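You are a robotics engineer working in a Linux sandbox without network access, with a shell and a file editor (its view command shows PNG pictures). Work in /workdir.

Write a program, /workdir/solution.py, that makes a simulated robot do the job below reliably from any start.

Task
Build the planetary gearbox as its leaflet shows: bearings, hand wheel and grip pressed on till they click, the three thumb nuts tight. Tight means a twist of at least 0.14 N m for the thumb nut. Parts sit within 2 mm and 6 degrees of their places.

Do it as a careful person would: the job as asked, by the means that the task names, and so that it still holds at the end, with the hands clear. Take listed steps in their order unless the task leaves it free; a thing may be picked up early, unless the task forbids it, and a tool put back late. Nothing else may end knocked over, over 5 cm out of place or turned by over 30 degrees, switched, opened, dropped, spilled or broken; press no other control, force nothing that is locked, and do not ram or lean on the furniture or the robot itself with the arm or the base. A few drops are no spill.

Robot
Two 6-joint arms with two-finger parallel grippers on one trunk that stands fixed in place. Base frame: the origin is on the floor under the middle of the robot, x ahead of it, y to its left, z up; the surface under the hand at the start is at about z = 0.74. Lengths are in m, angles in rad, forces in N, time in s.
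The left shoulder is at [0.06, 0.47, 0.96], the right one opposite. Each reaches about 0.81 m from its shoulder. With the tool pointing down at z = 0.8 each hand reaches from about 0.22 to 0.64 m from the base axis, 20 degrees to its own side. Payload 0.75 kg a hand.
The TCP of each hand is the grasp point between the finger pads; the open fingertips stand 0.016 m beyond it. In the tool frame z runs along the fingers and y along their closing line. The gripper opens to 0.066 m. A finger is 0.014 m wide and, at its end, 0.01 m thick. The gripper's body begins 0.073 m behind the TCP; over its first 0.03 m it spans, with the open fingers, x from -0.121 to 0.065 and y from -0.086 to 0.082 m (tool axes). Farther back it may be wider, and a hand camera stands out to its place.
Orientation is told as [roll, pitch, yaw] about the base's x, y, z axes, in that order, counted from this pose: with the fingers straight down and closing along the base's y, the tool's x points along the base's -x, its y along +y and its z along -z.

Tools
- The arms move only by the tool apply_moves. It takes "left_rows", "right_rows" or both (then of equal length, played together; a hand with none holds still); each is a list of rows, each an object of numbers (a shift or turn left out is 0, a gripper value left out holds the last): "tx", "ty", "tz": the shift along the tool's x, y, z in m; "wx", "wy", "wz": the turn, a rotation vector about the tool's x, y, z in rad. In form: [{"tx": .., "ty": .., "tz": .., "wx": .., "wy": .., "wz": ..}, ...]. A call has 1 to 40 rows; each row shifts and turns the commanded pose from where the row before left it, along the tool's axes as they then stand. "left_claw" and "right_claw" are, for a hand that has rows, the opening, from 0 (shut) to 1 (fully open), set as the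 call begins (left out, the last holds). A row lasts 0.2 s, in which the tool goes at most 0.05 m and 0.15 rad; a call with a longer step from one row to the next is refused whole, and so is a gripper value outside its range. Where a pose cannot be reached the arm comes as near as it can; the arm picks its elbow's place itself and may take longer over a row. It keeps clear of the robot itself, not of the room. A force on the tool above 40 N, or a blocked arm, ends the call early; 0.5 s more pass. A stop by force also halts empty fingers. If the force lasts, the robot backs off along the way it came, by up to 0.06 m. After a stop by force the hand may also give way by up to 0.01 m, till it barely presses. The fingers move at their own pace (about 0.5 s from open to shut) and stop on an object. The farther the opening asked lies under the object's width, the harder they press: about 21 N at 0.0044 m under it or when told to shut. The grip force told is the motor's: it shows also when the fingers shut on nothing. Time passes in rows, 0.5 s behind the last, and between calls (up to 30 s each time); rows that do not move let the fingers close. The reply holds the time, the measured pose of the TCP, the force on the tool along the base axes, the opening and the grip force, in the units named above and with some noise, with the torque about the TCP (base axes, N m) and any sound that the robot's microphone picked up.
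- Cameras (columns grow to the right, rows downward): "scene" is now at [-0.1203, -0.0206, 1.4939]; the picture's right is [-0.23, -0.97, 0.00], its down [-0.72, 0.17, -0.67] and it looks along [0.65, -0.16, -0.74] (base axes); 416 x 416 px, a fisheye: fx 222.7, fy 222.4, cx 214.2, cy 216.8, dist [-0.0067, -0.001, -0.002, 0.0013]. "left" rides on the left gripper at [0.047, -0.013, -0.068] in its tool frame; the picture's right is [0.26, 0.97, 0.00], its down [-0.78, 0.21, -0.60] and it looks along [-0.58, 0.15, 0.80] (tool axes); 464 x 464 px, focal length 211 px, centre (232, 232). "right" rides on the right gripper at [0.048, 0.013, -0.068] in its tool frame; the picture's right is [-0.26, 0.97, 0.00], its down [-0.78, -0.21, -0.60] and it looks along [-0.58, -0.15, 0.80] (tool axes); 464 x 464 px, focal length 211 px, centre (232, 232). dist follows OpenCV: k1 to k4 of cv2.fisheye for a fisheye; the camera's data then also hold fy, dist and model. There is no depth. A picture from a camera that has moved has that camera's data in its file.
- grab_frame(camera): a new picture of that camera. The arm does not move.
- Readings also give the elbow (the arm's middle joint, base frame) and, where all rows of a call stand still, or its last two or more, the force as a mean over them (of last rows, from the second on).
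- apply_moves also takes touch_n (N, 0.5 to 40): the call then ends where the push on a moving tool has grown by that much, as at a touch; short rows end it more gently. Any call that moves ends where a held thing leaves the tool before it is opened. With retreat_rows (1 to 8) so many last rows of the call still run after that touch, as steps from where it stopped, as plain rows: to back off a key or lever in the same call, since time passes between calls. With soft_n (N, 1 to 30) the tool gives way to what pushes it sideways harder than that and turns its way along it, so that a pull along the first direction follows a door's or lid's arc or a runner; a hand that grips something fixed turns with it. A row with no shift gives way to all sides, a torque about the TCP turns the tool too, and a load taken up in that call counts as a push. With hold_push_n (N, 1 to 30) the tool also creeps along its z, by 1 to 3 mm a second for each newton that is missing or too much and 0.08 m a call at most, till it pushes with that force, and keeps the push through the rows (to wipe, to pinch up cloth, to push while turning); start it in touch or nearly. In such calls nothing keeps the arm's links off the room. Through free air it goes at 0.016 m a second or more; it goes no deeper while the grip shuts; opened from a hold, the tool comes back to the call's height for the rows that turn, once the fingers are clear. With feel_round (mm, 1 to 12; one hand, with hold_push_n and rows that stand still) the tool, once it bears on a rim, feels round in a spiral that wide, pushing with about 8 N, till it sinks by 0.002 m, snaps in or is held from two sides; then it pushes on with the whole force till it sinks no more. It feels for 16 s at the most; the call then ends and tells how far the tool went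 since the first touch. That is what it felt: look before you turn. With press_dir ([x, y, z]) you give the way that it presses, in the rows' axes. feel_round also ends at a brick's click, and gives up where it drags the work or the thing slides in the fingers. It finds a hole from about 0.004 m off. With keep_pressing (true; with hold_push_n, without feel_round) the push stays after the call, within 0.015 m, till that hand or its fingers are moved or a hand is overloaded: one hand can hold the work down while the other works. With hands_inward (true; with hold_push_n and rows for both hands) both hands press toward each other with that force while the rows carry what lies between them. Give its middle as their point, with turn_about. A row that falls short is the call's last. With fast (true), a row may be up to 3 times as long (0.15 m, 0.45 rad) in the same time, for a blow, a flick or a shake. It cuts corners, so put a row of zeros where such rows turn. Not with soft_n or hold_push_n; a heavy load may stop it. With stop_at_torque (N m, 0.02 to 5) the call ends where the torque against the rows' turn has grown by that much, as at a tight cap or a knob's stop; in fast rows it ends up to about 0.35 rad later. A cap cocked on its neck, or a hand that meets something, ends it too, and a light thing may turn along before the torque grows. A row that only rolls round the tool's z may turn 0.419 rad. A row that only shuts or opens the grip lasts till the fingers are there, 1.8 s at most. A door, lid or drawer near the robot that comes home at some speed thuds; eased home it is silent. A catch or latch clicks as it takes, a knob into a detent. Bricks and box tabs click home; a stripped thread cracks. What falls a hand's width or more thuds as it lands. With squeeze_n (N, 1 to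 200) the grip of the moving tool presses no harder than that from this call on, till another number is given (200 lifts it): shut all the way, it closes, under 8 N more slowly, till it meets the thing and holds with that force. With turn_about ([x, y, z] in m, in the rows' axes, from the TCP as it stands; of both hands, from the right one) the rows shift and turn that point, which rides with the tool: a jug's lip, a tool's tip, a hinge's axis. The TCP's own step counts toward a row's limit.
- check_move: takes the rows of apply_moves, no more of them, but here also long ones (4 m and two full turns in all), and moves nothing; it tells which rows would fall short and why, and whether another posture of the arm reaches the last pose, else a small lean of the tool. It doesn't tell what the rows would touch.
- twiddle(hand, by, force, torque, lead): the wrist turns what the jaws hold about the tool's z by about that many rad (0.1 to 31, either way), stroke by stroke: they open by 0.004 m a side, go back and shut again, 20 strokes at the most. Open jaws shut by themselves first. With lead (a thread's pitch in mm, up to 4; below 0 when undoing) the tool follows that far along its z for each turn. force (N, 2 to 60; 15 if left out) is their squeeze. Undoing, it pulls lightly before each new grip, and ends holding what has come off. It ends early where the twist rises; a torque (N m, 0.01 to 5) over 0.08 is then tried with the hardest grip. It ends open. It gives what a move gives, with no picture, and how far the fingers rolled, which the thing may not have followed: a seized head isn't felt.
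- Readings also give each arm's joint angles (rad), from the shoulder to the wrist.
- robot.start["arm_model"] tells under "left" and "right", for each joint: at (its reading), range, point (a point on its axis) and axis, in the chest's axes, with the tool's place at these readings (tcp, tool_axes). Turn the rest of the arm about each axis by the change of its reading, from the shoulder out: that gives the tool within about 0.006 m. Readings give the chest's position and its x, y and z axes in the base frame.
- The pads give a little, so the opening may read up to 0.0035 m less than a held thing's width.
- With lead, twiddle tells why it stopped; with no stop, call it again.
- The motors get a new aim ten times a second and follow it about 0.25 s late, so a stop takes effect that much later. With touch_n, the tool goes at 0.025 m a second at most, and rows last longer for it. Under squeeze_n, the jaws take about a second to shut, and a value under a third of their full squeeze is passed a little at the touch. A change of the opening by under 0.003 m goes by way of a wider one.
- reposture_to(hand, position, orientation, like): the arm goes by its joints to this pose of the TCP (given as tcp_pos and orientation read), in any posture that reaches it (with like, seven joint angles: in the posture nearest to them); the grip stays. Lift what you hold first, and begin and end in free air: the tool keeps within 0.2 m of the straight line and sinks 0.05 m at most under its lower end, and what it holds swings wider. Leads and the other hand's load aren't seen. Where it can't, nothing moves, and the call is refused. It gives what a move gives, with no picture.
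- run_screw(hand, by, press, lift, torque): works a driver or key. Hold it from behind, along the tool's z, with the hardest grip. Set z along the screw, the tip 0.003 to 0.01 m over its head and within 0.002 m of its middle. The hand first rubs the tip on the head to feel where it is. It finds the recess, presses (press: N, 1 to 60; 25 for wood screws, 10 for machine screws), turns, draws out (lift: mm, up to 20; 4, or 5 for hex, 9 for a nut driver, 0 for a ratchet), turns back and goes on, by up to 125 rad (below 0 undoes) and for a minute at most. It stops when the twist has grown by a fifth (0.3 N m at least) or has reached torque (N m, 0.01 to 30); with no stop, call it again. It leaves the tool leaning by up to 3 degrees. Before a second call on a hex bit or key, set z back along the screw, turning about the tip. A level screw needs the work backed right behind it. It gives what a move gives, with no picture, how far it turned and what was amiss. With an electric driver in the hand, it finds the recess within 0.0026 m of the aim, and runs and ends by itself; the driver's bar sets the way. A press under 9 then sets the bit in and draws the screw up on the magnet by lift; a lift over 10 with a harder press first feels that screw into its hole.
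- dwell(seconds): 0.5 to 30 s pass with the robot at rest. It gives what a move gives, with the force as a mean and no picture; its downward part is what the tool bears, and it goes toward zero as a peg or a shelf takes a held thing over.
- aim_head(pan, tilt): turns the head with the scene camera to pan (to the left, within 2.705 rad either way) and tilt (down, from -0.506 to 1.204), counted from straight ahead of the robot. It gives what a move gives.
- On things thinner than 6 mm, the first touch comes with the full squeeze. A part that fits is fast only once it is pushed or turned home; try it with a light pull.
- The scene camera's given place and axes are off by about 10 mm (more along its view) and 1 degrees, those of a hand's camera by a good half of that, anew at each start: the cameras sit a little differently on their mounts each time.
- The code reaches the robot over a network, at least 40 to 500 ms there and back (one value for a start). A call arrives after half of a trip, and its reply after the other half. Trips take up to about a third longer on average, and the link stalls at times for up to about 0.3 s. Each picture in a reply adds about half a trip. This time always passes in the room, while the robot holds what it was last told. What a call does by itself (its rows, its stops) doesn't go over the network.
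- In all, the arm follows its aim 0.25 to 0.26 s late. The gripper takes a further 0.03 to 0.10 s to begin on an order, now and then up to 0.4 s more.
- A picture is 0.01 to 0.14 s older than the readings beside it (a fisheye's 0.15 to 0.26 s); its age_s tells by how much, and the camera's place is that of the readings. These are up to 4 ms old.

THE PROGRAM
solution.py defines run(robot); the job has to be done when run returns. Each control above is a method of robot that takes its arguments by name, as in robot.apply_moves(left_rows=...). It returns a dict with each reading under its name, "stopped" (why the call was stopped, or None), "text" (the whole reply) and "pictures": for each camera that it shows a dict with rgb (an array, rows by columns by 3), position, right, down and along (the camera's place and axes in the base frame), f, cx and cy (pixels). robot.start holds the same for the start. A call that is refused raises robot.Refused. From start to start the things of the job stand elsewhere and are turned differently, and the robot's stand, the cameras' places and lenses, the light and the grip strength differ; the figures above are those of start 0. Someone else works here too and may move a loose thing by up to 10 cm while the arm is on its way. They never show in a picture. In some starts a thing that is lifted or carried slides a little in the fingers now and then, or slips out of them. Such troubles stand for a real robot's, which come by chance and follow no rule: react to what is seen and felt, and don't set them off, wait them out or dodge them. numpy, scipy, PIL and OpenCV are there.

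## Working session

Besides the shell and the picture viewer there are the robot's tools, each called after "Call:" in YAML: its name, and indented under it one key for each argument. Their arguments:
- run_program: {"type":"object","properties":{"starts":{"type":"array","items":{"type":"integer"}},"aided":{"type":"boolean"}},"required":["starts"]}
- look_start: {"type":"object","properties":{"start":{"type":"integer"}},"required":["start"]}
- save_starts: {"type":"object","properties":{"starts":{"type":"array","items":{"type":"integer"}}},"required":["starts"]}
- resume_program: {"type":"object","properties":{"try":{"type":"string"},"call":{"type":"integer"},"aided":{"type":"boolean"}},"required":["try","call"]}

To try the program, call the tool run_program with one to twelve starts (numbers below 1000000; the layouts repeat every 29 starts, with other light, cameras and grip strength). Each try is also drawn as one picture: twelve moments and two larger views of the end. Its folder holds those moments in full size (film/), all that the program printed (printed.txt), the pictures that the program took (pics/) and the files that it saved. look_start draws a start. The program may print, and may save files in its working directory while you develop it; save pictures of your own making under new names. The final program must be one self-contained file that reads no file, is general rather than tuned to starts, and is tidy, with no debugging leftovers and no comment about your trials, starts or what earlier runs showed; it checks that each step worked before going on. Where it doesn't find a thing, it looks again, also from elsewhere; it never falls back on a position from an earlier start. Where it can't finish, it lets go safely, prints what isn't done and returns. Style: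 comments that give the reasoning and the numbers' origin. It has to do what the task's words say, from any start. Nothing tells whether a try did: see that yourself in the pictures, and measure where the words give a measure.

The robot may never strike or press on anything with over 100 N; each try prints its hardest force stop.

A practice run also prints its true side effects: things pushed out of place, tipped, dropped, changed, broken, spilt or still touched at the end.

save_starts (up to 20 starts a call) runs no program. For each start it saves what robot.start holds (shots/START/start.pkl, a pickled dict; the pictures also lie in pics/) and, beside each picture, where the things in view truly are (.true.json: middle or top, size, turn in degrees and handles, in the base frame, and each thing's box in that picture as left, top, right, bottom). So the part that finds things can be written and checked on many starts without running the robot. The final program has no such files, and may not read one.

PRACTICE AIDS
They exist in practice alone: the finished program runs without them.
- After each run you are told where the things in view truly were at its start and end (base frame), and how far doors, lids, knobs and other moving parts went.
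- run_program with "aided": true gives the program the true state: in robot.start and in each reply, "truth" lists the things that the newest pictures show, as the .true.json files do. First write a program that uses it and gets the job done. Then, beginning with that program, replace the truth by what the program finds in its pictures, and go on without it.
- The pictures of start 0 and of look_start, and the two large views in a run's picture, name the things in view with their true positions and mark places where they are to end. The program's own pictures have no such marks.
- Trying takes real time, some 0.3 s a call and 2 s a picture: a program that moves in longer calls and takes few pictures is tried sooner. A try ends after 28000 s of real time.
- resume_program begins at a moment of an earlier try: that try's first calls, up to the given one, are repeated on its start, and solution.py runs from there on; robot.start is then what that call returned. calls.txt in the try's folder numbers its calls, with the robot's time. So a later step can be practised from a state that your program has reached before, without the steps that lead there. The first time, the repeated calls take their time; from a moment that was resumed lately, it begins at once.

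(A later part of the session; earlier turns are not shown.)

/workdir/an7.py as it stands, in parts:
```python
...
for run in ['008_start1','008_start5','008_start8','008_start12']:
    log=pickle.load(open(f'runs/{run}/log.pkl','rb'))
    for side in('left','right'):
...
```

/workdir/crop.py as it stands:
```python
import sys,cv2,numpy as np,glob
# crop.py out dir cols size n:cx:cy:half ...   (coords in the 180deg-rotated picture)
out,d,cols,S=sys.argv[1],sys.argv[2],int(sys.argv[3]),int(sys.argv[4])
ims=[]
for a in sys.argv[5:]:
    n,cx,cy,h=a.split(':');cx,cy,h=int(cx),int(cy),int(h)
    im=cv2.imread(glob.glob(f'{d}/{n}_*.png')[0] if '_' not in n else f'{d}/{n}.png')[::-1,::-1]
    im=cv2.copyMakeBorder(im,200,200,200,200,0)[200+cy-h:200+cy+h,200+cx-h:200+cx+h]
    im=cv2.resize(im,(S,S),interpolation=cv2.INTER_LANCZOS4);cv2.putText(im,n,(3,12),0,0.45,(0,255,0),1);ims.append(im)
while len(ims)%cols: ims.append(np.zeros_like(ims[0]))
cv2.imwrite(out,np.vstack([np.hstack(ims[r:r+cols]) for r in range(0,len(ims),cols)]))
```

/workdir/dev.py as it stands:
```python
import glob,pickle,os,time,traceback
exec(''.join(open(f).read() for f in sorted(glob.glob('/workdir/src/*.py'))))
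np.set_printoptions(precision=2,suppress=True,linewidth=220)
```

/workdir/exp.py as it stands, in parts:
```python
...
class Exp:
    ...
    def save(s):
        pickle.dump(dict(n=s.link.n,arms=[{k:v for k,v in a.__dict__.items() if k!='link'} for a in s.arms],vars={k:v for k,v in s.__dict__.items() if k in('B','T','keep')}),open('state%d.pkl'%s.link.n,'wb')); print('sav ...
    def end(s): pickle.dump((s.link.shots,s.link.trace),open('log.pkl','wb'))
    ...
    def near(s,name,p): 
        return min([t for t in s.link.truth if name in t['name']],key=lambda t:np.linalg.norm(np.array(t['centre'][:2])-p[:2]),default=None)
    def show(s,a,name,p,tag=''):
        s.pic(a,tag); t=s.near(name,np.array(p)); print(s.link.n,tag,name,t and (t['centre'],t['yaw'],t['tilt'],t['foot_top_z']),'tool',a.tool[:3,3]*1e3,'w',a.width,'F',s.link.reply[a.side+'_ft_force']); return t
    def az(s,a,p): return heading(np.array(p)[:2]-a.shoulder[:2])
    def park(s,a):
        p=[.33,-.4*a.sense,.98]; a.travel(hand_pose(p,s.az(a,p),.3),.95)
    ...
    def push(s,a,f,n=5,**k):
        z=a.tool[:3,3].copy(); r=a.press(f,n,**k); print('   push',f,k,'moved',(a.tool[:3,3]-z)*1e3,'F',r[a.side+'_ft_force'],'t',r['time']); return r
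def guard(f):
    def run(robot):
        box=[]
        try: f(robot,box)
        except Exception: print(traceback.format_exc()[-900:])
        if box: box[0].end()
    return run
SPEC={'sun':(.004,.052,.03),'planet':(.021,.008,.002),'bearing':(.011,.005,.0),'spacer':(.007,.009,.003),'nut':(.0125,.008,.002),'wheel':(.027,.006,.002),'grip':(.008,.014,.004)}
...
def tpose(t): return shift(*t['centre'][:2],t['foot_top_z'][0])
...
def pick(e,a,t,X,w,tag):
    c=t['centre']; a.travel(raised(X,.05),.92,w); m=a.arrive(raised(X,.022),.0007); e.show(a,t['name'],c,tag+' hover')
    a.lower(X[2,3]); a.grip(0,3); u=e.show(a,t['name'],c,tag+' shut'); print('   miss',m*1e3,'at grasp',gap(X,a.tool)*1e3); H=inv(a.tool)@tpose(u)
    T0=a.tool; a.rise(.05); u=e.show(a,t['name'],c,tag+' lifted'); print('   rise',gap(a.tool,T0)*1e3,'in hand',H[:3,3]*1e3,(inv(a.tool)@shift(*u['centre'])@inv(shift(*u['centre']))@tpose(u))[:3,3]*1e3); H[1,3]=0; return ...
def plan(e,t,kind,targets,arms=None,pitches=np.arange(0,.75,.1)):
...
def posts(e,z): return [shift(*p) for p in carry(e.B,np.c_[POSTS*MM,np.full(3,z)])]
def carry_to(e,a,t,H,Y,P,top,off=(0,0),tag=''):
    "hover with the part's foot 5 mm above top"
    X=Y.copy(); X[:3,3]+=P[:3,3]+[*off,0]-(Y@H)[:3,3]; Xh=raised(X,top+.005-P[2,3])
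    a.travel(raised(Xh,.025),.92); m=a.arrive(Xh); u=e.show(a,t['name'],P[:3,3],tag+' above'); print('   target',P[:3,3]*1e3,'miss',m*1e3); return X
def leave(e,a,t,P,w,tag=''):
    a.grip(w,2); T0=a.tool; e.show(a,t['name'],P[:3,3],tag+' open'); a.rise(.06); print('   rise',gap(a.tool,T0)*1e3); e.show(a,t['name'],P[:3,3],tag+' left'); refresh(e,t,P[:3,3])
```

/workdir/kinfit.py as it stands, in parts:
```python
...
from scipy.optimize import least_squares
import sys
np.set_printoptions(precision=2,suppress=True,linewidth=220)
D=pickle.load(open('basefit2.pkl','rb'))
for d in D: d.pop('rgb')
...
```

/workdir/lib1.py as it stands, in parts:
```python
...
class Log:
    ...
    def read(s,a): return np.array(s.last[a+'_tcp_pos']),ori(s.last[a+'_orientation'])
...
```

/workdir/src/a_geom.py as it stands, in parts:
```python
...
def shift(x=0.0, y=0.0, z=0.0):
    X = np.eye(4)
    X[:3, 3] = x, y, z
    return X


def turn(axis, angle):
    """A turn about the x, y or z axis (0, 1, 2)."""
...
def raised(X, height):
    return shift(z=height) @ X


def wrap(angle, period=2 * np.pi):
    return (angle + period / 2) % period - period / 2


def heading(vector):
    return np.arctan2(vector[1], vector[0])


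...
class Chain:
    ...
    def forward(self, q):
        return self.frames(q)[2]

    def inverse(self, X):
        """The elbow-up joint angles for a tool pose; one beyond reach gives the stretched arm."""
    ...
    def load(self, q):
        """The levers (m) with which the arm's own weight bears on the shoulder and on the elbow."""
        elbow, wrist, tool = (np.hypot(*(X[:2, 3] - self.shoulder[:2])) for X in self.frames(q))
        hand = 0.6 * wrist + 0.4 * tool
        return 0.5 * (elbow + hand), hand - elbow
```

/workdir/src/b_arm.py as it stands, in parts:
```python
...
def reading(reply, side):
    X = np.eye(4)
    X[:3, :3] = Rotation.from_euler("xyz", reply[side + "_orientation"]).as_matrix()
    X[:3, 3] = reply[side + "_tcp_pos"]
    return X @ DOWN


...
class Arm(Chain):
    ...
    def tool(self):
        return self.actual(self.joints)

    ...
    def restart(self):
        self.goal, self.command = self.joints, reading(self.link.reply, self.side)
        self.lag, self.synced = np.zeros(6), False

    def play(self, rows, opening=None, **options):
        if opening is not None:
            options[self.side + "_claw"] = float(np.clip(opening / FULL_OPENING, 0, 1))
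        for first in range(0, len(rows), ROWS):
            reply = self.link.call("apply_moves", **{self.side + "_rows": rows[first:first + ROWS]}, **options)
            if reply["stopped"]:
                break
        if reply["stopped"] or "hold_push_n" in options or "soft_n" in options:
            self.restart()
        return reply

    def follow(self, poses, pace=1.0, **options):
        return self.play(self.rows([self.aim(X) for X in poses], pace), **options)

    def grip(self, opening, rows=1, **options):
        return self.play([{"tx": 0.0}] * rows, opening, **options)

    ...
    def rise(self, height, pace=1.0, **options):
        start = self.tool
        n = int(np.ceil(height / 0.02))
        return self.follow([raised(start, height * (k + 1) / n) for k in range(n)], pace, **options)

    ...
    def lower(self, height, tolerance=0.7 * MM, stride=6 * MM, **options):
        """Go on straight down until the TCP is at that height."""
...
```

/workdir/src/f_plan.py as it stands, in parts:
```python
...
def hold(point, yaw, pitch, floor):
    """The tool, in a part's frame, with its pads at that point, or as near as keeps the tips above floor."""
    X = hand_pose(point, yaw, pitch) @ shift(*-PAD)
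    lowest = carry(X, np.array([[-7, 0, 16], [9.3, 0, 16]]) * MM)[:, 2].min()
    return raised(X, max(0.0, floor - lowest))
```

```bash
cd /workdir; cut -c1-230 runs/013_start0/printed.txt
```

```text
cal 16 [ 0.    0.    7.53 -0.01 -0.02  0.  ] [1.16 1.1  0.71 0.71 1.52 0.61 1.96 1.33 0.45 0.6  5.13 0.55 0.76 0.46 0.72 0.49]
cal 16 [ 0.    0.    8.47 -0.04 -0.05  0.  ] [0.97 1.29 0.53 0.44 1.75 0.52 1.3  1.16 0.39 0.56 0.39 0.54 0.67 0.55 0.57 0.4 ]
[-20.45  -8.25   1.17  46.01  13.89 -37.37] [ 7.67 11.33]
[ 15.97   1.55   2.75 -35.79 -11.47  -3.23] [-5.63 -0.46]
['gearbox', 'sun gea', 'planet ', 'planet ', 'planet ', 'ring ge', 'three-a', 'spacer', 'spacer', 'spacer', 'spacer', 'ball be', 'ball be', 'ball be', 'ball be', 'thumb n', 'thumb n', 'thumb n']
   push 3 {} moved [  0.01   0.03 -11.67] F [0.5, 0.8, 11.9] t 106.4
tip z [355.72 332.11 749.13]
   push 3 {} moved [  0.19   0.02 -12.26] F [0.4, -0.1, 10.4] t 120.4
tip z [ 364.92 -202.48  747.73]
plan sun left pitch 0.0 0.0059999999999999975 0.0059999999999999975
74 sun hover sun gear ([0.359, 0.411, 0.782], -165.0, 0, [0.748, 0.816]) tool [362.03 410.33 831.41] w 0.0251 F [2.4, -1.2, 5.9]
77 sun shut sun gear ([0.359, 0.412, 0.782], -165.0, 0, [0.748, 0.816]) tool [361.6  411.   809.61] w 0.0066 F [-1.5, -0.2, 5.8]
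   miss [-1.95 -0.17 -1.72 -0.09  0.09  0.59] at grasp [-2.88 -1.81 -2.97  0.34 -0.58  0.39]
79 sun lifted sun gear ([0.359, 0.413, 0.832], -165.0, 0, [0.798, 0.866]) tool [361.57 411.95 858.57] w 0.0066 F [-0.6, 1.1, -9.5]
   rise [ 3.4   0.11  4.56 -0.03  0.95 48.96] in hand [ 2.6   0.34 61.61] [ 2.54  0.2  60.58]
87 sun above sun gear ([0.335, 0.112, 0.809], 153.0, 1, [0.774, 0.843]) tool [337.78 107.79 834.92] w 0.0066 F [0.9, -3.0, 5.2]
   target [336.96 109.95 760.  ] miss [ 2.43 -1.6   2.24  0.76  0.11 -0.31]
   push 4 {} moved [  1.19  -0.68 -10.62] F [3.3, -4.4, 5.0] t 164.5
90 sun open sun gear ([0.337, 0.11, 0.794], 153.0, 0, [0.76, 0.828]) tool [338.46 107.49 822.81] w 0.0247 F [0.4, -1.1, 3.9]
   rise [21.39  7.48  0.6   0.2   4.04 52.97]
92 sun left sun gear ([0.337, 0.11, 0.794], 153.0, 0, [0.76, 0.828]) tool [338.66 111.52 875.78] w 0.0247 F [0.4, 1.5, -7.8]
saved 92 t 168.3
plan planet right pitch 0.2 0.0059999999999999975 0.0016000000000000042
102 planet hover planet gear ([0.498, -0.356, 0.747], -103.0, 0, [0.74, 0.754]) tool [ 499.19 -355.74  781.31] w 0.0538 F [2.9, 1.7, 5.7]
105 planet shut planet gear ([0.499, -0.357, 0.747], -103.0, 0, [0.74, 0.754]) tool [ 499.11 -356.89  758.68] w 0.0407 F [5.9, 1.5, 6.5]
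   miss [-2.45 -4.22  0.67 -0.27 -0.02  0.22] at grasp [-0.63 -1.66  2.94 -0.19  1.13  0.85]
107 planet lifted planet gear ([0.499, -0.358, 0.796], -103.0, 0, [0.788, 0.803]) tool [ 499.63 -357.12  806.95] w 0.0407 F [-0.3, 0.6, -11.4]
   rise [ 0.48  5.34 -0.39  0.52 -0.23 48.27] in hand [ 3.82 -0.09 18.29] [ 4.46 -0.74 18.43]
114 planet above planet gear ([0.305, 0.092, 0.821], -63.0, 0, [0.813, 0.828]) tool [304.39  91.32 832.8 ] w 0.0407 F [2.1, 4.2, 5.3]
   target [304.31  91.49 760.  ] miss [-4.55  1.11  2.15 -0.02  0.27 -0.12]
116 planet on post planet ([0.306, 0.091, 0.784], -63.0, 0, [0.777, 0.791]) tool [305.19  91.03 795.95] w 0.0407 F [2.0, 4.6, 6.1]
153.0
   push 4 {} moved [ -0.66  -1.18 -16.41] F [-3.6, -5.8, 4.5] t 220.2
118 pushed planet ([0.305, 0.09, 0.768], -63.0, 0, [0.761, 0.775]) tool [304.53  89.85 779.54] w 0.0407 F [-3.6, -5.8, 4.5]
   push 4 {} moved [ 0.63  1.62 -0.89] F [-5.4, -8.2, 11.0] t 222.7
121 planet open planet gear ([0.306, 0.092, 0.767], -62.0, 0, [0.76, 0.774]) tool [304.76  90.88 776.97] w 0.0499 F [3.0, 6.1, -0.3]
   rise [-17.9    0.62   1.29   0.89  -2.62  45.88]
123 planet left planet gear ([0.306, 0.092, 0.767], -62.0, 0, [0.76, 0.774]) tool [305.65  88.26 822.85] w 0.0499 F [0.2, -0.8, -8.8]
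145.0
saved 123 t 227.3
plan planet left pitch 0.30000000000000004 0.0059999999999999975 0.0014000000000000039
133 planet hover planet gear ([0.317, -0.112, 0.755], 61.0, 0, [0.748, 0.762]) tool [ 318.1  -112.2   791.13] w 0.0537 F [2.7, -6.3, 5.5]
136 planet shut planet gear ([0.318, -0.112, 0.755], 61.0, 1, [0.748, 0.763]) tool [ 317.99 -111.25  765.53] w 0.0406 F [-0.1, 0.8, 6.2]
   miss [ 3.74  0.17  1.4  -1.14  0.28 -1.1 ] at grasp [-5.26  2.94  1.93 -1.02 -0.67  2.5 ]
138 planet lifted planet gear ([0.318, -0.112, 0.807], 61.0, 1, [0.799, 0.814]) tool [ 318.03 -111.72  816.64] w 0.0406 F [-1.0, 2.0, -7.1]
   rise [-3.79 -3.58 -3.12  0.04 -0.47 51.11] in hand [ 4.46 -0.37 16.97] [ 5.   -0.26 16.92]
145 planet above planet gear ([0.339, 0.148, 0.819], 61.0, 1, [0.812, 0.826]) tool [337.38 148.45 831.56] w 0.0409 F [1.3, -2.8, 5.7]
   target [337.29 147.45 760.  ] miss [-2.81  2.76 -2.32 -0.39 -0.31 -0.03]
147 planet on post planet ([0.339, 0.147, 0.782], 61.0, 0, [0.775, 0.79]) tool [337.03 148.07 795.67] w 0.0404 F [2.0, -3.4, 5.5]
145.0
   push 4 {} moved [  1.1   -0.03 -16.19] F [-0.7, 1.8, 13.2] t 282.0
149 pushed planet ([0.339, 0.147, 0.767], 61.0, 0, [0.76, 0.774]) tool [338.13 148.04 779.48] w 0.0404 F [-0.7, 1.8, 13.2]
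   push 4 {} moved [-0.09  0.   -0.  ] F [-1.1, 1.7, 8.8] t 284.5
152 planet open planet gear ([0.339, 0.147, 0.767], 61.0, 0, [0.76, 0.774]) tool [338.31 148.4  779.54] w 0.0498 F [-0.7, 1.6, -0.3]
   rise [ 10.62  11.79 -10.62  -3.66   3.24  52.94]
154 planet left planet gear ([0.339, 0.147, 0.767], 61.0, 0, [0.76, 0.774]) tool [334.65 151.65 832.48] w 0.0498 F [-2.2, 0.6, -7.9]
139.0
saved 154 t 289.2
plan planet left pitch 0.0 0.0059999999999999975 0.001999999999999999
162 planet hover planet gear ([0.32, -0.041, 0.755], 6.0, 0, [0.748, 0.762]) tool [322.01 -43.91 787.74] w 0.0535 F [-2.8, 3.9, 3.9]
166 planet shut planet gear ([0.321, -0.041, 0.755], 6.0, 0, [0.748, 0.762]) tool [322.05 -43.4  763.36] w 0.0407 F [-7.8, 15.9, 3.3]
   miss [-0.7  -0.3   0.24 -0.65  0.24  0.26] at grasp [ 1.32  0.43 -0.06 -0.69 -0.27  2.64]
168 planet lifted planet gear ([0.322, -0.042, 0.807], 6.0, 0, [0.8, 0.814]) tool [323.39 -44.69 814.77] w 0.0407 F [-2.1, 3.2, -7.5]
   rise [-1.34 -3.77 -4.67  1.34 -1.28 51.41] in hand [ 2.64  0.15 15.36] [ 3.09 -0.07 14.76]
176 planet above planet gear ([0.37, 0.091, 0.819], 18.0, 1, [0.812, 0.826]) tool [370.76  88.83 828.76] w 0.0407 F [2.0, -3.2, 6.0]
   target [369.26  90.91 760.  ] miss [-7.14  2.62  3.79  0.17  0.04  0.6 ]
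178 planet on post planet ([0.37, 0.091, 0.783], 18.0, 1, [0.776, 0.79]) tool [371.46  89.07 793.83] w 0.0407 F [1.6, -3.4, 5.0]
139.0
   push 4 {} moved [  0.53  -0.41 -17.28] F [-0.2, -0.8, 9.8] t 340.0
180 pushed planet ([0.371, 0.09, 0.767], 18.0, 0, [0.76, 0.774]) tool [371.99  88.67 776.55] w 0.0407 F [-0.2, -0.8, 9.8]
   push 4 {} moved [0. 0. 0.] F [0.9, -0.5, 7.9] t 342.5
183 planet open planet gear ([0.371, 0.09, 0.767], 18.0, 0, [0.76, 0.774]) tool [371.49  88.73 775.68] w 0.05 F [-5.1, 6.1, 6.3]
   rise [ 8.7  14.1  -5.18 -1.19  4.47 52.17]
185 planet left planet gear ([0.371, 0.09, 0.767], 18.0, 0, [0.76, 0.774]) tool [370.3   93.21 827.85] w 0.0499 F [-1.6, 1.2, -7.8]
139.0
saved 185 t 346.3
```

```bash
cd /workdir; tail -3 runs/013_start0/calls.txt; head -3 runs/013_start0/calls.txt; python3 - <<'E'
s=open('/workdir/src/b_arm.py').read()
s=s.replace('''        if reply["stopped"] or "hold_push_n" in options or "soft_n" in options:
            self.restart()
''','''        if reply["stopped"]:
            self.restart()
        elif "hold_push_n" in options:  # the command has crept along the push and is left level with the tool
            way = self.command[:3, :3] @ options["press_dir"]
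            now = reading(reply, self.side)
            self.command = shift(*way * (way @ (now - self.command)[:3, 3])) @ self.command
            goal = self.forward(self.goal)
            self.goal = self.inverse(shift(*way * (way @ (now - goal)[:3, 3])) @ goal)
''')
open('/workdir/src/b_arm.py','w').write(s)
s=open('/workdir/exp.py').read()
s=s.replace("""        box=[]
        try: f(robot,box)""","""        import sys
        box=[]; sys.stdout=open('out.txt','w',buffering=1)
        try: f(robot,box)""").replace("        if box: box[0].end()","        if box: box[0].end()\n        sys.stdout=sys.__stdout__")
s=s.replace("(t['centre'],t['yaw'],t['tilt'],t['foot_top_z']),'tool',a.tool[:3,3]*1e3,'w',a.width,'F',s.link.reply[a.side+'_ft_force'])","(t['centre'],t['yaw'],t['tilt']),'tool',(a.tool[:3,3]*1e3).round(1),'w',a.width)").replace("print(s.link.n,tag,name,t and","print(s.link.n,tag,t and")
open('/workdir/exp.py','w').write(s)
E
cat > solution.py <<'E'
import sys; sys.path.insert(0,'/workdir')
from exp import *
@guard
def run(robot,box):
    e=Exp(robot,'/workdir/runs/013_start0/state185.pkl'); box.append(e)
    free=posts(e,.019); last=e.L
    for k,t in enumerate(sorted([t for t in e.T if 'bearing' in t['name']],key=lambda t:-t['centre'][1])[:3]):
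        a,X,Y,P,w=plan(e,t,'bearing',[raised(f,.007) for f in free]); P=raised(P,-.007); free=[f for f in free if np.linalg.norm(f-P)>.001]
        if a is not last: e.park(last)
        last=a; H=pick(e,a,t,X,w,'bearing'); X=carry_to(e,a,t,H,Y,P,.809,tag='bearing'); a.lower(X[2,3]+.032); e.show(a,'bearing',P[:3,3],'on post')
        e.push(a,3,12); e.show(a,'bearing',P[:3,3],'pushed'); a.grip(.028,2); e.show(a,'bearing',P[:3,3],'open')
        a.rise(.012); a.grip(.011,2); e.show(a,'bearing',P[:3,3],'narrow')
        for f in [(5,10,15,20,25),(10,20,30),(20,30)][k]:
            e.push(a,f,8); e.show(a,'bearing',P[:3,3],'pressed')
        leave(e,a,t,P,.02,'bearing'); e.save()
    a=e.L; t=[t for t in e.T if t['name']=='ring gear'][0]
    if a is not last: e.park(last)
    ang=e.az(a,t['centre'])+np.pi/2; G=shift(y=.061)@hold([0,0,.008],0,0,.002); X=tpose(t)@turn(2,e.az(a,t['centre']))@G
    H=pick(e,a,t,X,.03,'ring'); H=inv(a.tool)@tpose(e.near('ring gear',np.array(t['centre']))); print(H[:3,3]); e.save()
    P=raised(shift(*e.B[:3,3]),.012); yaws=heading(e.B[:,0])+np.pi/3+np.arange(3)*2*np.pi/3-np.pi/2; yaw=min(yaws,key=lambda y:abs(wrap(y-e.az(a,P[:3,3])))); Y=P@turn(2,yaw)@G
    X=carry_to(e,a,t,H,Y,P,.78,tag='ring'); e.push(a,3,10); e.show(a,'ring gear',P[:3,3],'pushed'); e.push(a,4,10); e.show(a,'ring gear',P[:3,3],'pushed'); leave(e,a,t,P,.025,'ring'); e.save()
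E
```

```text
183 344.4 s grab_frame
184 346.3 s apply_moves
185 346.8 s grab_frame
1 2.5 s apply_moves
2 3.7 s reposture_to
3 6.0 s apply_moves
```

Call:
resume_program:
  try: "013_start0"
  call: 185
  aided: true

```text
start 0: the program ran to its end; ended at 587 s after 148 calls; force stops 1, the hardest at 40 N; side effects: none; picture: runs/014_start0/film.png
truly, at the start (base frame, m): gearbox base middle [0.337, 0.11, 0.778], turned -1.0 degrees; sun gear middle [0.359, 0.411, 0.782], turned -165.0 degrees; planet gear middle [0.498, -0.356, 0.747], turned -103.0 degrees; planet gear middle [0.317, -0.112, 0.755], turned 61.0 degrees; planet gear middle [0.32, -0.041, 0.755], turned 6.0 degrees; ring gear middle [0.488, 0.398, 0.755], turned 21.0 degrees; three-armed carrier middle [0.536, 0.051, 0.753], turned 113.0 degrees; spacer middle [0.395, 0.252, 0.756], turned 24.0 degrees; spacer middle [0.494, -0.198, 0.756], turned 85.0 degrees; spacer middle [0.532, -0.127, 0.756], turned -100.0 degrees; spacer middle [0.439, -0.023, 0.756], turned 71.0 degrees; ball bearing middle [0.405, -0.034, 0.758], turned -89.0 degrees; ball bearing middle [0.405, -0.09, 0.758], turned -89.0 degrees; ball bearing middle [0.406, -0.146, 0.758], turned -89.0 degrees; ball bearing middle [0.407, -0.202, 0.758], turned -89.0 degrees; thumb nut middle [0.442, 0.256, 0.755], turned 124.0 degrees
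truly, at the end (base frame, m): gearbox base middle [0.338, 0.11, 0.778], turned -1.0 degrees; sun gear middle [0.319, 0.107, 0.798], turned 169.0 degrees; planet gear middle [0.305, 0.091, 0.778], turned -52.0 degrees; planet gear middle [0.339, 0.148, 0.767], turned 46.0 degrees; planet gear middle [0.371, 0.091, 0.767], turned 18.0 degrees; ring gear middle [0.338, 0.109, 0.767], turned -26.0 degrees; three-armed carrier middle [0.537, 0.052, 0.753], turned 113.0 degrees; spacer middle [0.396, 0.252, 0.756], turned 24.0 degrees; spacer middle [0.494, -0.198, 0.756], turned 85.0 degrees; spacer middle [0.532, -0.127, 0.756], turned -100.0 degrees; spacer middle [0.439, -0.023, 0.756], turned 71.0 degrees; ball bearing middle [0.339, 0.147, 0.772], turned -161.0 degrees; ball bearing middle [0.306, 0.092, 0.792], turned -73.0 degrees; ball bearing middle [0.407, -0.202, 0.758], turned -89.0 degrees; thumb nut middle [0.442, 0.256, 0.755], turned 124.0 degrees; thumb nut middle [0.303, 0.425, 0.755], turned -122.0 degrees
```

```bash
cd /workdir; cut -c1-200 $(ls -d runs/* | tail -1)/out.txt
```

```text
plan bearing left pitch 0.2 0.004999999999999997 0.004800000000000002
191 bearing hover ([0.405, -0.034, 0.758], -89.0, 0) tool [405.9 -33.9 794.2] w 0.0335
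194 bearing shut ([0.406, -0.033, 0.759], -90.0, 0) tool [406.  -33.1 770.9] w 0.0209
   miss [ 2.56  0.31  0.21 -0.03 -0.55  0.3 ] at grasp [-2.31 -1.6  -6.11 -0.17 -1.32  1.66]
196 bearing lifted ([0.406, -0.033, 0.808], -90.0, 0) tool [406.5 -32.8 820.4] w 0.0209
   rise [-2.2  -0.2   3.43  0.53  0.3  49.51] in hand [ 3.18  0.08 15.55] [ 3.44 -0.41 15.  ]
204 bearing above ([0.338, 0.147, 0.815], -147.0, 0) tool [336.9 147.  829.7] w 0.0209
   target [337.29 147.45 767.  ] miss [2.35 1.9  1.47 0.44 0.39 0.19]
207 on post ([0.338, 0.147, 0.799], -147.0, 1) tool [337.3 147.7 812.9] w 0.0209
   push 3 {} moved [  0.19   0.13 -21.08] F [2.7, -2.0, 6.6] t 383.1
209 pushed ([0.338, 0.147, 0.778], -147.0, 1) tool [337.4 147.8 791.8] w 0.0209
211 open ([0.338, 0.147, 0.773], -147.0, 0) tool [337.5 148.  791.4] w 0.0278
214 narrow ([0.338, 0.147, 0.773], -147.0, 0) tool [338.  147.4 807. ] w 0.0106
   push 5 {} moved [ 1.86 -5.98 -4.65] F [-3.8, 0.3, 6.8] t 392.6
216 pressed ([0.338, 0.147, 0.773], -147.0, 0) tool [339.8 141.4 802.4] w 0.012
  [217] apply_moves None ['heard: snap']
   push 10 {} moved [  0.98  -1.67 -10.41] F [-6.8, 2.5, 19.3] t 395.7
218 pressed ([0.338, 0.147, 0.772], -147.0, 0) tool [340.8 139.7 792. ] w 0.0126
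   push 15 {} moved [ 0.1 -0.1  0. ] F [-6.2, 4.3, 18.9] t 398.8
220 pressed ([0.338, 0.147, 0.772], -147.0, 0) tool [340.9 139.6 792. ] w 0.0126
   push 20 {} moved [ 0.43 -0.18  0.1 ] F [-7.4, 6.2, 22.7] t 401.9
222 pressed ([0.338, 0.147, 0.772], -147.0, 0) tool [341.3 139.4 792.1] w 0.0128
   push 25 {} moved [ 0.52 -0.16 -0.02] F [-8.2, 8.8, 29.3] t 405.1
224 pressed ([0.339, 0.147, 0.772], -146.0, 0) tool [341.9 139.3 792. ] w 0.0136
226 bearing open ([0.339, 0.147, 0.772], -146.0, 0) tool [341.7 139.2 792.7] w 0.0199
   rise [ 2.52  3.55 -5.8  -1.17 -0.54 49.74]
228 bearing left ([0.338, 0.147, 0.772], -148.0, 0) tool [340.6 138.6 842.5] w 0.02
saved 228 t 410.8
plan bearing right pitch 0.2 0.0059999999999999975 0.005000000000000002
236 bearing hover ([0.406, -0.091, 0.758], -89.0, 0) tool [405.5 -89.  793.5] w 0.0337
239 bearing shut ([0.406, -0.091, 0.758], -89.0, 0) tool [406.7 -89.9 772.5] w 0.0207
   miss [-2.74 -0.73 -8.37  0.18 -0.3   0.98] at grasp [-0.97  2.86 -3.82 -1.04  0.6   0.01]
241 bearing lifted ([0.407, -0.091, 0.807], -89.0, 0) tool [407.3 -90.2 820.5] w 0.0207
   rise [-2.81  1.96  8.96  0.66 -0.27 48.  ] in hand [ 4.77 -0.21 16.9 ] [ 4.29 -0.26 17.  ]
249 bearing above ([0.304, 0.09, 0.816], -87.0, 48) tool [304.8  91.2 827.1] w 0.0204
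   target [304.31  91.49 767.  ] miss [ 6.36 -3.33  3.05  0.52  1.09  4.46]
253 on post ([0.305, 0.091, 0.808], -95.0, 23) tool [306.3  92.6 816.9] w 0.0207
   push 3 {} moved [ 0.1  0.  -0.4] F [0.9, 4.0, 7.9] t 461.1
255 pushed ([0.305, 0.091, 0.808], -96.0, 23) tool [306.4  92.6 816.5] w 0.0207
257 open ([0.305, 0.091, 0.792], -83.0, 6) tool [306.5  92.1 816.7] w 0.0276
260 narrow ([0.305, 0.091, 0.792], -83.0, 4) tool [307.   93.  829.9] w 0.0108
   push 10 {} moved [ 3.11  5.7  -6.94] F [3.1, 7.1, 4.5] t 470.2
262 pressed ([0.305, 0.091, 0.792], -82.0, 4) tool [310.1  98.7 822.9] w 0.0108
   push 20 {} moved [  4.94   3.45 -15.81] F [0.1, -0.9, 19.7] t 473.3
264 pressed ([0.305, 0.091, 0.792], -76.0, 5) tool [315.  102.2 807.1] w 0.0118
   push 30 {} moved [0.38 2.75 0.45] F [0.0, -1.1, 35.8] t 476.4
266 pressed ([0.305, 0.092, 0.792], -73.0, 5) tool [315.4 104.9 807.6] w 0.0128
268 bearing open ([0.305, 0.092, 0.792], -77.0, 5) tool [313.3 107.9 807.4] w 0.021
   rise [-2.39 10.6   4.67 -2.31 -2.74 22.5 ]
270 bearing left ([0.305, 0.092, 0.792], -76.0, 5) tool [311.  105.2 829.9] w 0.0196
saved 270 t 481.0
plan bearing right pitch 0.30000000000000004 0.0059999999999999975 0.0006056597895267553
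276 bearing hover ([0.407, -0.146, 0.758], -89.0, 0) tool [ 406.5 -146.5  794.2] w 0.0336
280 bearing shut ([0.407, -0.147, 0.759], -90.0, 0) tool [ 405.5 -148.6  771.6] w 0.0208
   miss [-3.04  3.28 -2.4  -0.52  0.41  0.82] at grasp [-1.53  0.74  3.46  0.4   2.57  1.47]
282 bearing lifted ([0.407, -0.148, 0.808], -90.0, 1) tool [ 405.5 -149.1  820.2] w 0.0208
   rise [ 1.88 -5.03 -0.69 -0.07 -0.49 48.61] in hand [ 2.83  0.19 16.47] [ 3.07 -0.2  15.99]
288 bearing above ([0.37, 0.091, 0.818], -44.0, 0) tool [369.4  88.3 830.5] w 0.0208
   target [369.26  90.91 767.  ] miss [-0.96 -3.43  1.97 -0.17  0.42  0.04]
291 on post ([0.37, 0.091, 0.802], -44.0, 0) tool [370.2  88.5 815.1] w 0.0208
   push 3 {} moved [  0.27   0.1  -24.  ] F [5.2, 6.3, 11.4] t 521.8
293 pushed ([0.371, 0.091, 0.778], -44.0, 1) tool [370.5  88.6 791.1] w 0.0208
295 open ([0.37, 0.091, 0.776], -43.0, 4) tool [370.5  89.2 791.8] w 0.0276
298 narrow ([0.37, 0.091, 0.776], -43.0, 4) tool [370.6  89.5 811. ] w 0.0105
   push 20 {} moved [  1.16   8.39 -17.83] F [-6.7, -6.9, 7.5] t 530.8
300 pressed ([0.37, 0.091, 0.772], -45.0, 4) tool [371.8  97.9 793.2] w 0.0114
  [301] apply_moves stopped in row 6 (right hand): the force on the tool passed its limit at 40 N (the readings are from after the stop); the commanded pose is now the measured one ['heard: snap', 'st
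   push 30 {} moved [ 1.48  4.14 -1.5 ] F [-2.6, -2.1, -0.9] t 533.4
302 pressed ([0.371, 0.091, 0.772], -46.0, 0) tool [373.3 102.  791.7] w 0.0147
  [303] apply_moves None ['stops so far: 1, the hardest at 40 N']
304 bearing open ([0.371, 0.091, 0.772], -46.0, 0) tool [372.7 101.6 791.6] w 0.02
  [305] apply_moves None ['stops so far: 1, the hardest at 40 N']
   rise [ 5.04 -5.   -7.49  0.61  0.13 64.4 ]
306 bearing left ([0.371, 0.091, 0.772], -46.0, 0) tool [373.3 101.8 856. ] w 0.02
saved 306 t 537.8
  [307] apply_moves None ['stops so far: 1, the hardest at 40 N']
313 ring hover ([0.489, 0.398, 0.755], 21.0, 0) tool [500.8 458.3 787.4] w 0.0298
  [314] apply_moves None ['stops so far: 1, the hardest at 40 N']
316 ring shut ([0.495, 0.396, 0.755], 27.0, 0) tool [501.  457.  765.6] w 0.013
   miss [ 0.78 -2.77  2.3   0.23 -0.66  0.56] at grasp [ 4.45 -1.38  1.52  0.05  0.62  0.38]
  [317] apply_moves None ['stops so far: 1, the hardest at 40 N']
318 ring lifted ([0.495, 0.396, 0.805], 27.0, 1) tool [500.4 456.7 814.4] w 0.013
   rise [-0.59  7.08  2.52 -0.59 -0.35 48.8 ] in hand [ -4.29 -61.1   17.9 ] [ -4.78 -60.64  17.77]
[-0.   -0.06  0.02]
saved 318 t 558.9
  [319] apply_moves None ['stops so far: 1, the hardest at 40 N']
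325 ring above ([0.337, 0.112, 0.794], -24.0, 0) tool [387.7 144.  803.3] w 0.013
   target [336.96 109.95 760.  ] miss [-2.65 -0.78 -0.97 -0.27  0.   -0.51]
  [326] apply_moves None ['stops so far: 1, the hardest at 40 N']
   push 3 {} moved [  0.2   -0.12 -14.06] F [-0.5, -0.4, 7.9] t 578.1
327 pushed ([0.337, 0.112, 0.781], -24.0, 1) tool [387.9 143.8 789.2] w 0.013
  [328] apply_moves None ['stops so far: 1, the hardest at 40 N']
   push 4 {} moved [ 0.02 -0.17 -0.92] F [-0.6, 0.1, 7.9] t 581.6
329 pushed ([0.337, 0.112, 0.78], -24.0, 2) tool [387.9 143.7 788.3] w 0.0129
  [330] apply_moves None ['stops so far: 1, the hardest at 40 N']
331 ring open ([0.338, 0.109, 0.767], -26.0, 0) tool [387.  144.4 784.5] w 0.0249
  [332] apply_moves None ['stops so far: 1, the hardest at 40 N']
   rise [-0.15  0.75 -2.68 -0.23 -0.14 60.55]
333 ring left ([0.338, 0.109, 0.767], -26.0, 0) tool [386.8 144.3 845.1] w 0.0249
saved 333 t 585.8
```

```bash
cd /workdir; cat > shots_view.py <<'E'
import sys,pickle,cv2,numpy as np,glob
# shots_view.py run cols size half n1 n2 ...  (call numbers; a:b ranges) crop around the finger tips, rotated
run=sorted(glob.glob('/workdir/runs/'+sys.argv[1]+'*'))[0]; cols,S,h=map(int,sys.argv[2:5])
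shots=pickle.load(open(run+'/log.pkl','rb'))[0]; sel=[]
for a in sys.argv[5:]:
    lo,hi=(a.split(':')*2)[:2]; sel+=[s for s in shots if int(lo)<=s['n']<=int(hi)]
ims=[]
for s in sel:
    im=s['rgb'][...,::-1]
    if h<232: cy=max(h,150 if h>100 else 180); im=im[cy-h:cy+h,232-h:232+h]
    im=np.ascontiguousarray(cv2.resize((255*(im/255.)**.8).astype(np.uint8),(S,S),interpolation=cv2.INTER_CUBIC)[::-1,::-1]); cv2.putText(im,'%d %s %s'%(s['n'],s['side'][0],s['tag']),(3,12),0,.45,(0,255,0),1); ims.append(im)
while len(ims)%cols: ims.append(ims[0]*0)
cv2.imwrite('/workdir/v/a.png',np.vstack([np.hstack(ims[r:r+cols]) for r in range(0,len(ims),cols)]))
E
python3 shots_view.py 014 5 310 130 194 204 209 214 216 218 241:270 298 300 302 325 333
```

```text
(no output)
```

View /workdir/v/a.png

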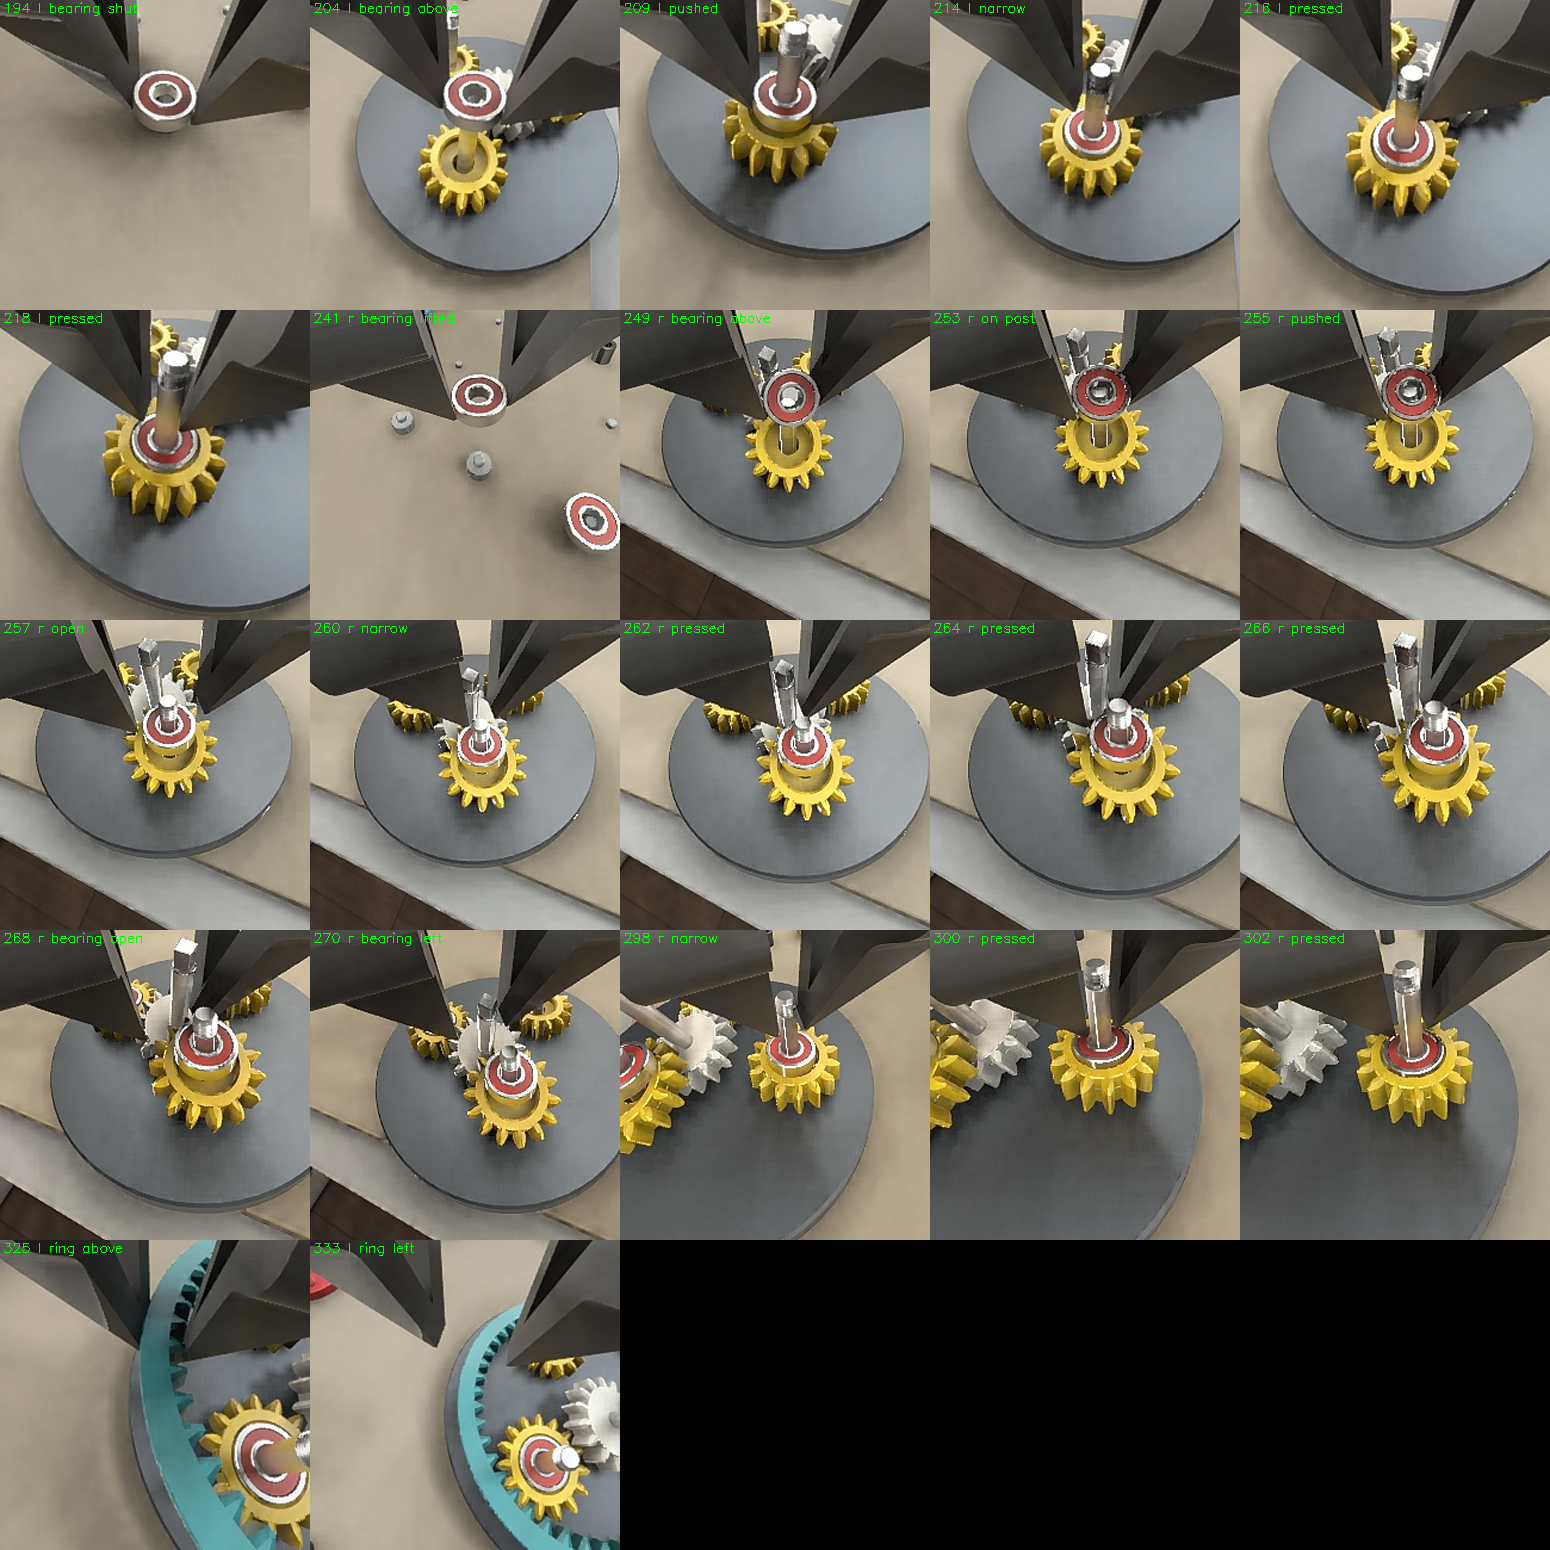

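```bash
cd /workdir
python3 crop.py v/a.png runs/007_start0/pics 3 500 088:222:335:125 077:240:310:75 082:240:350:75 038:255:310:100 100:255:342:55 105:265:315:55 049:253:320:40 126:263:305:30 141:240:323:45
```

```text
(no output)
```

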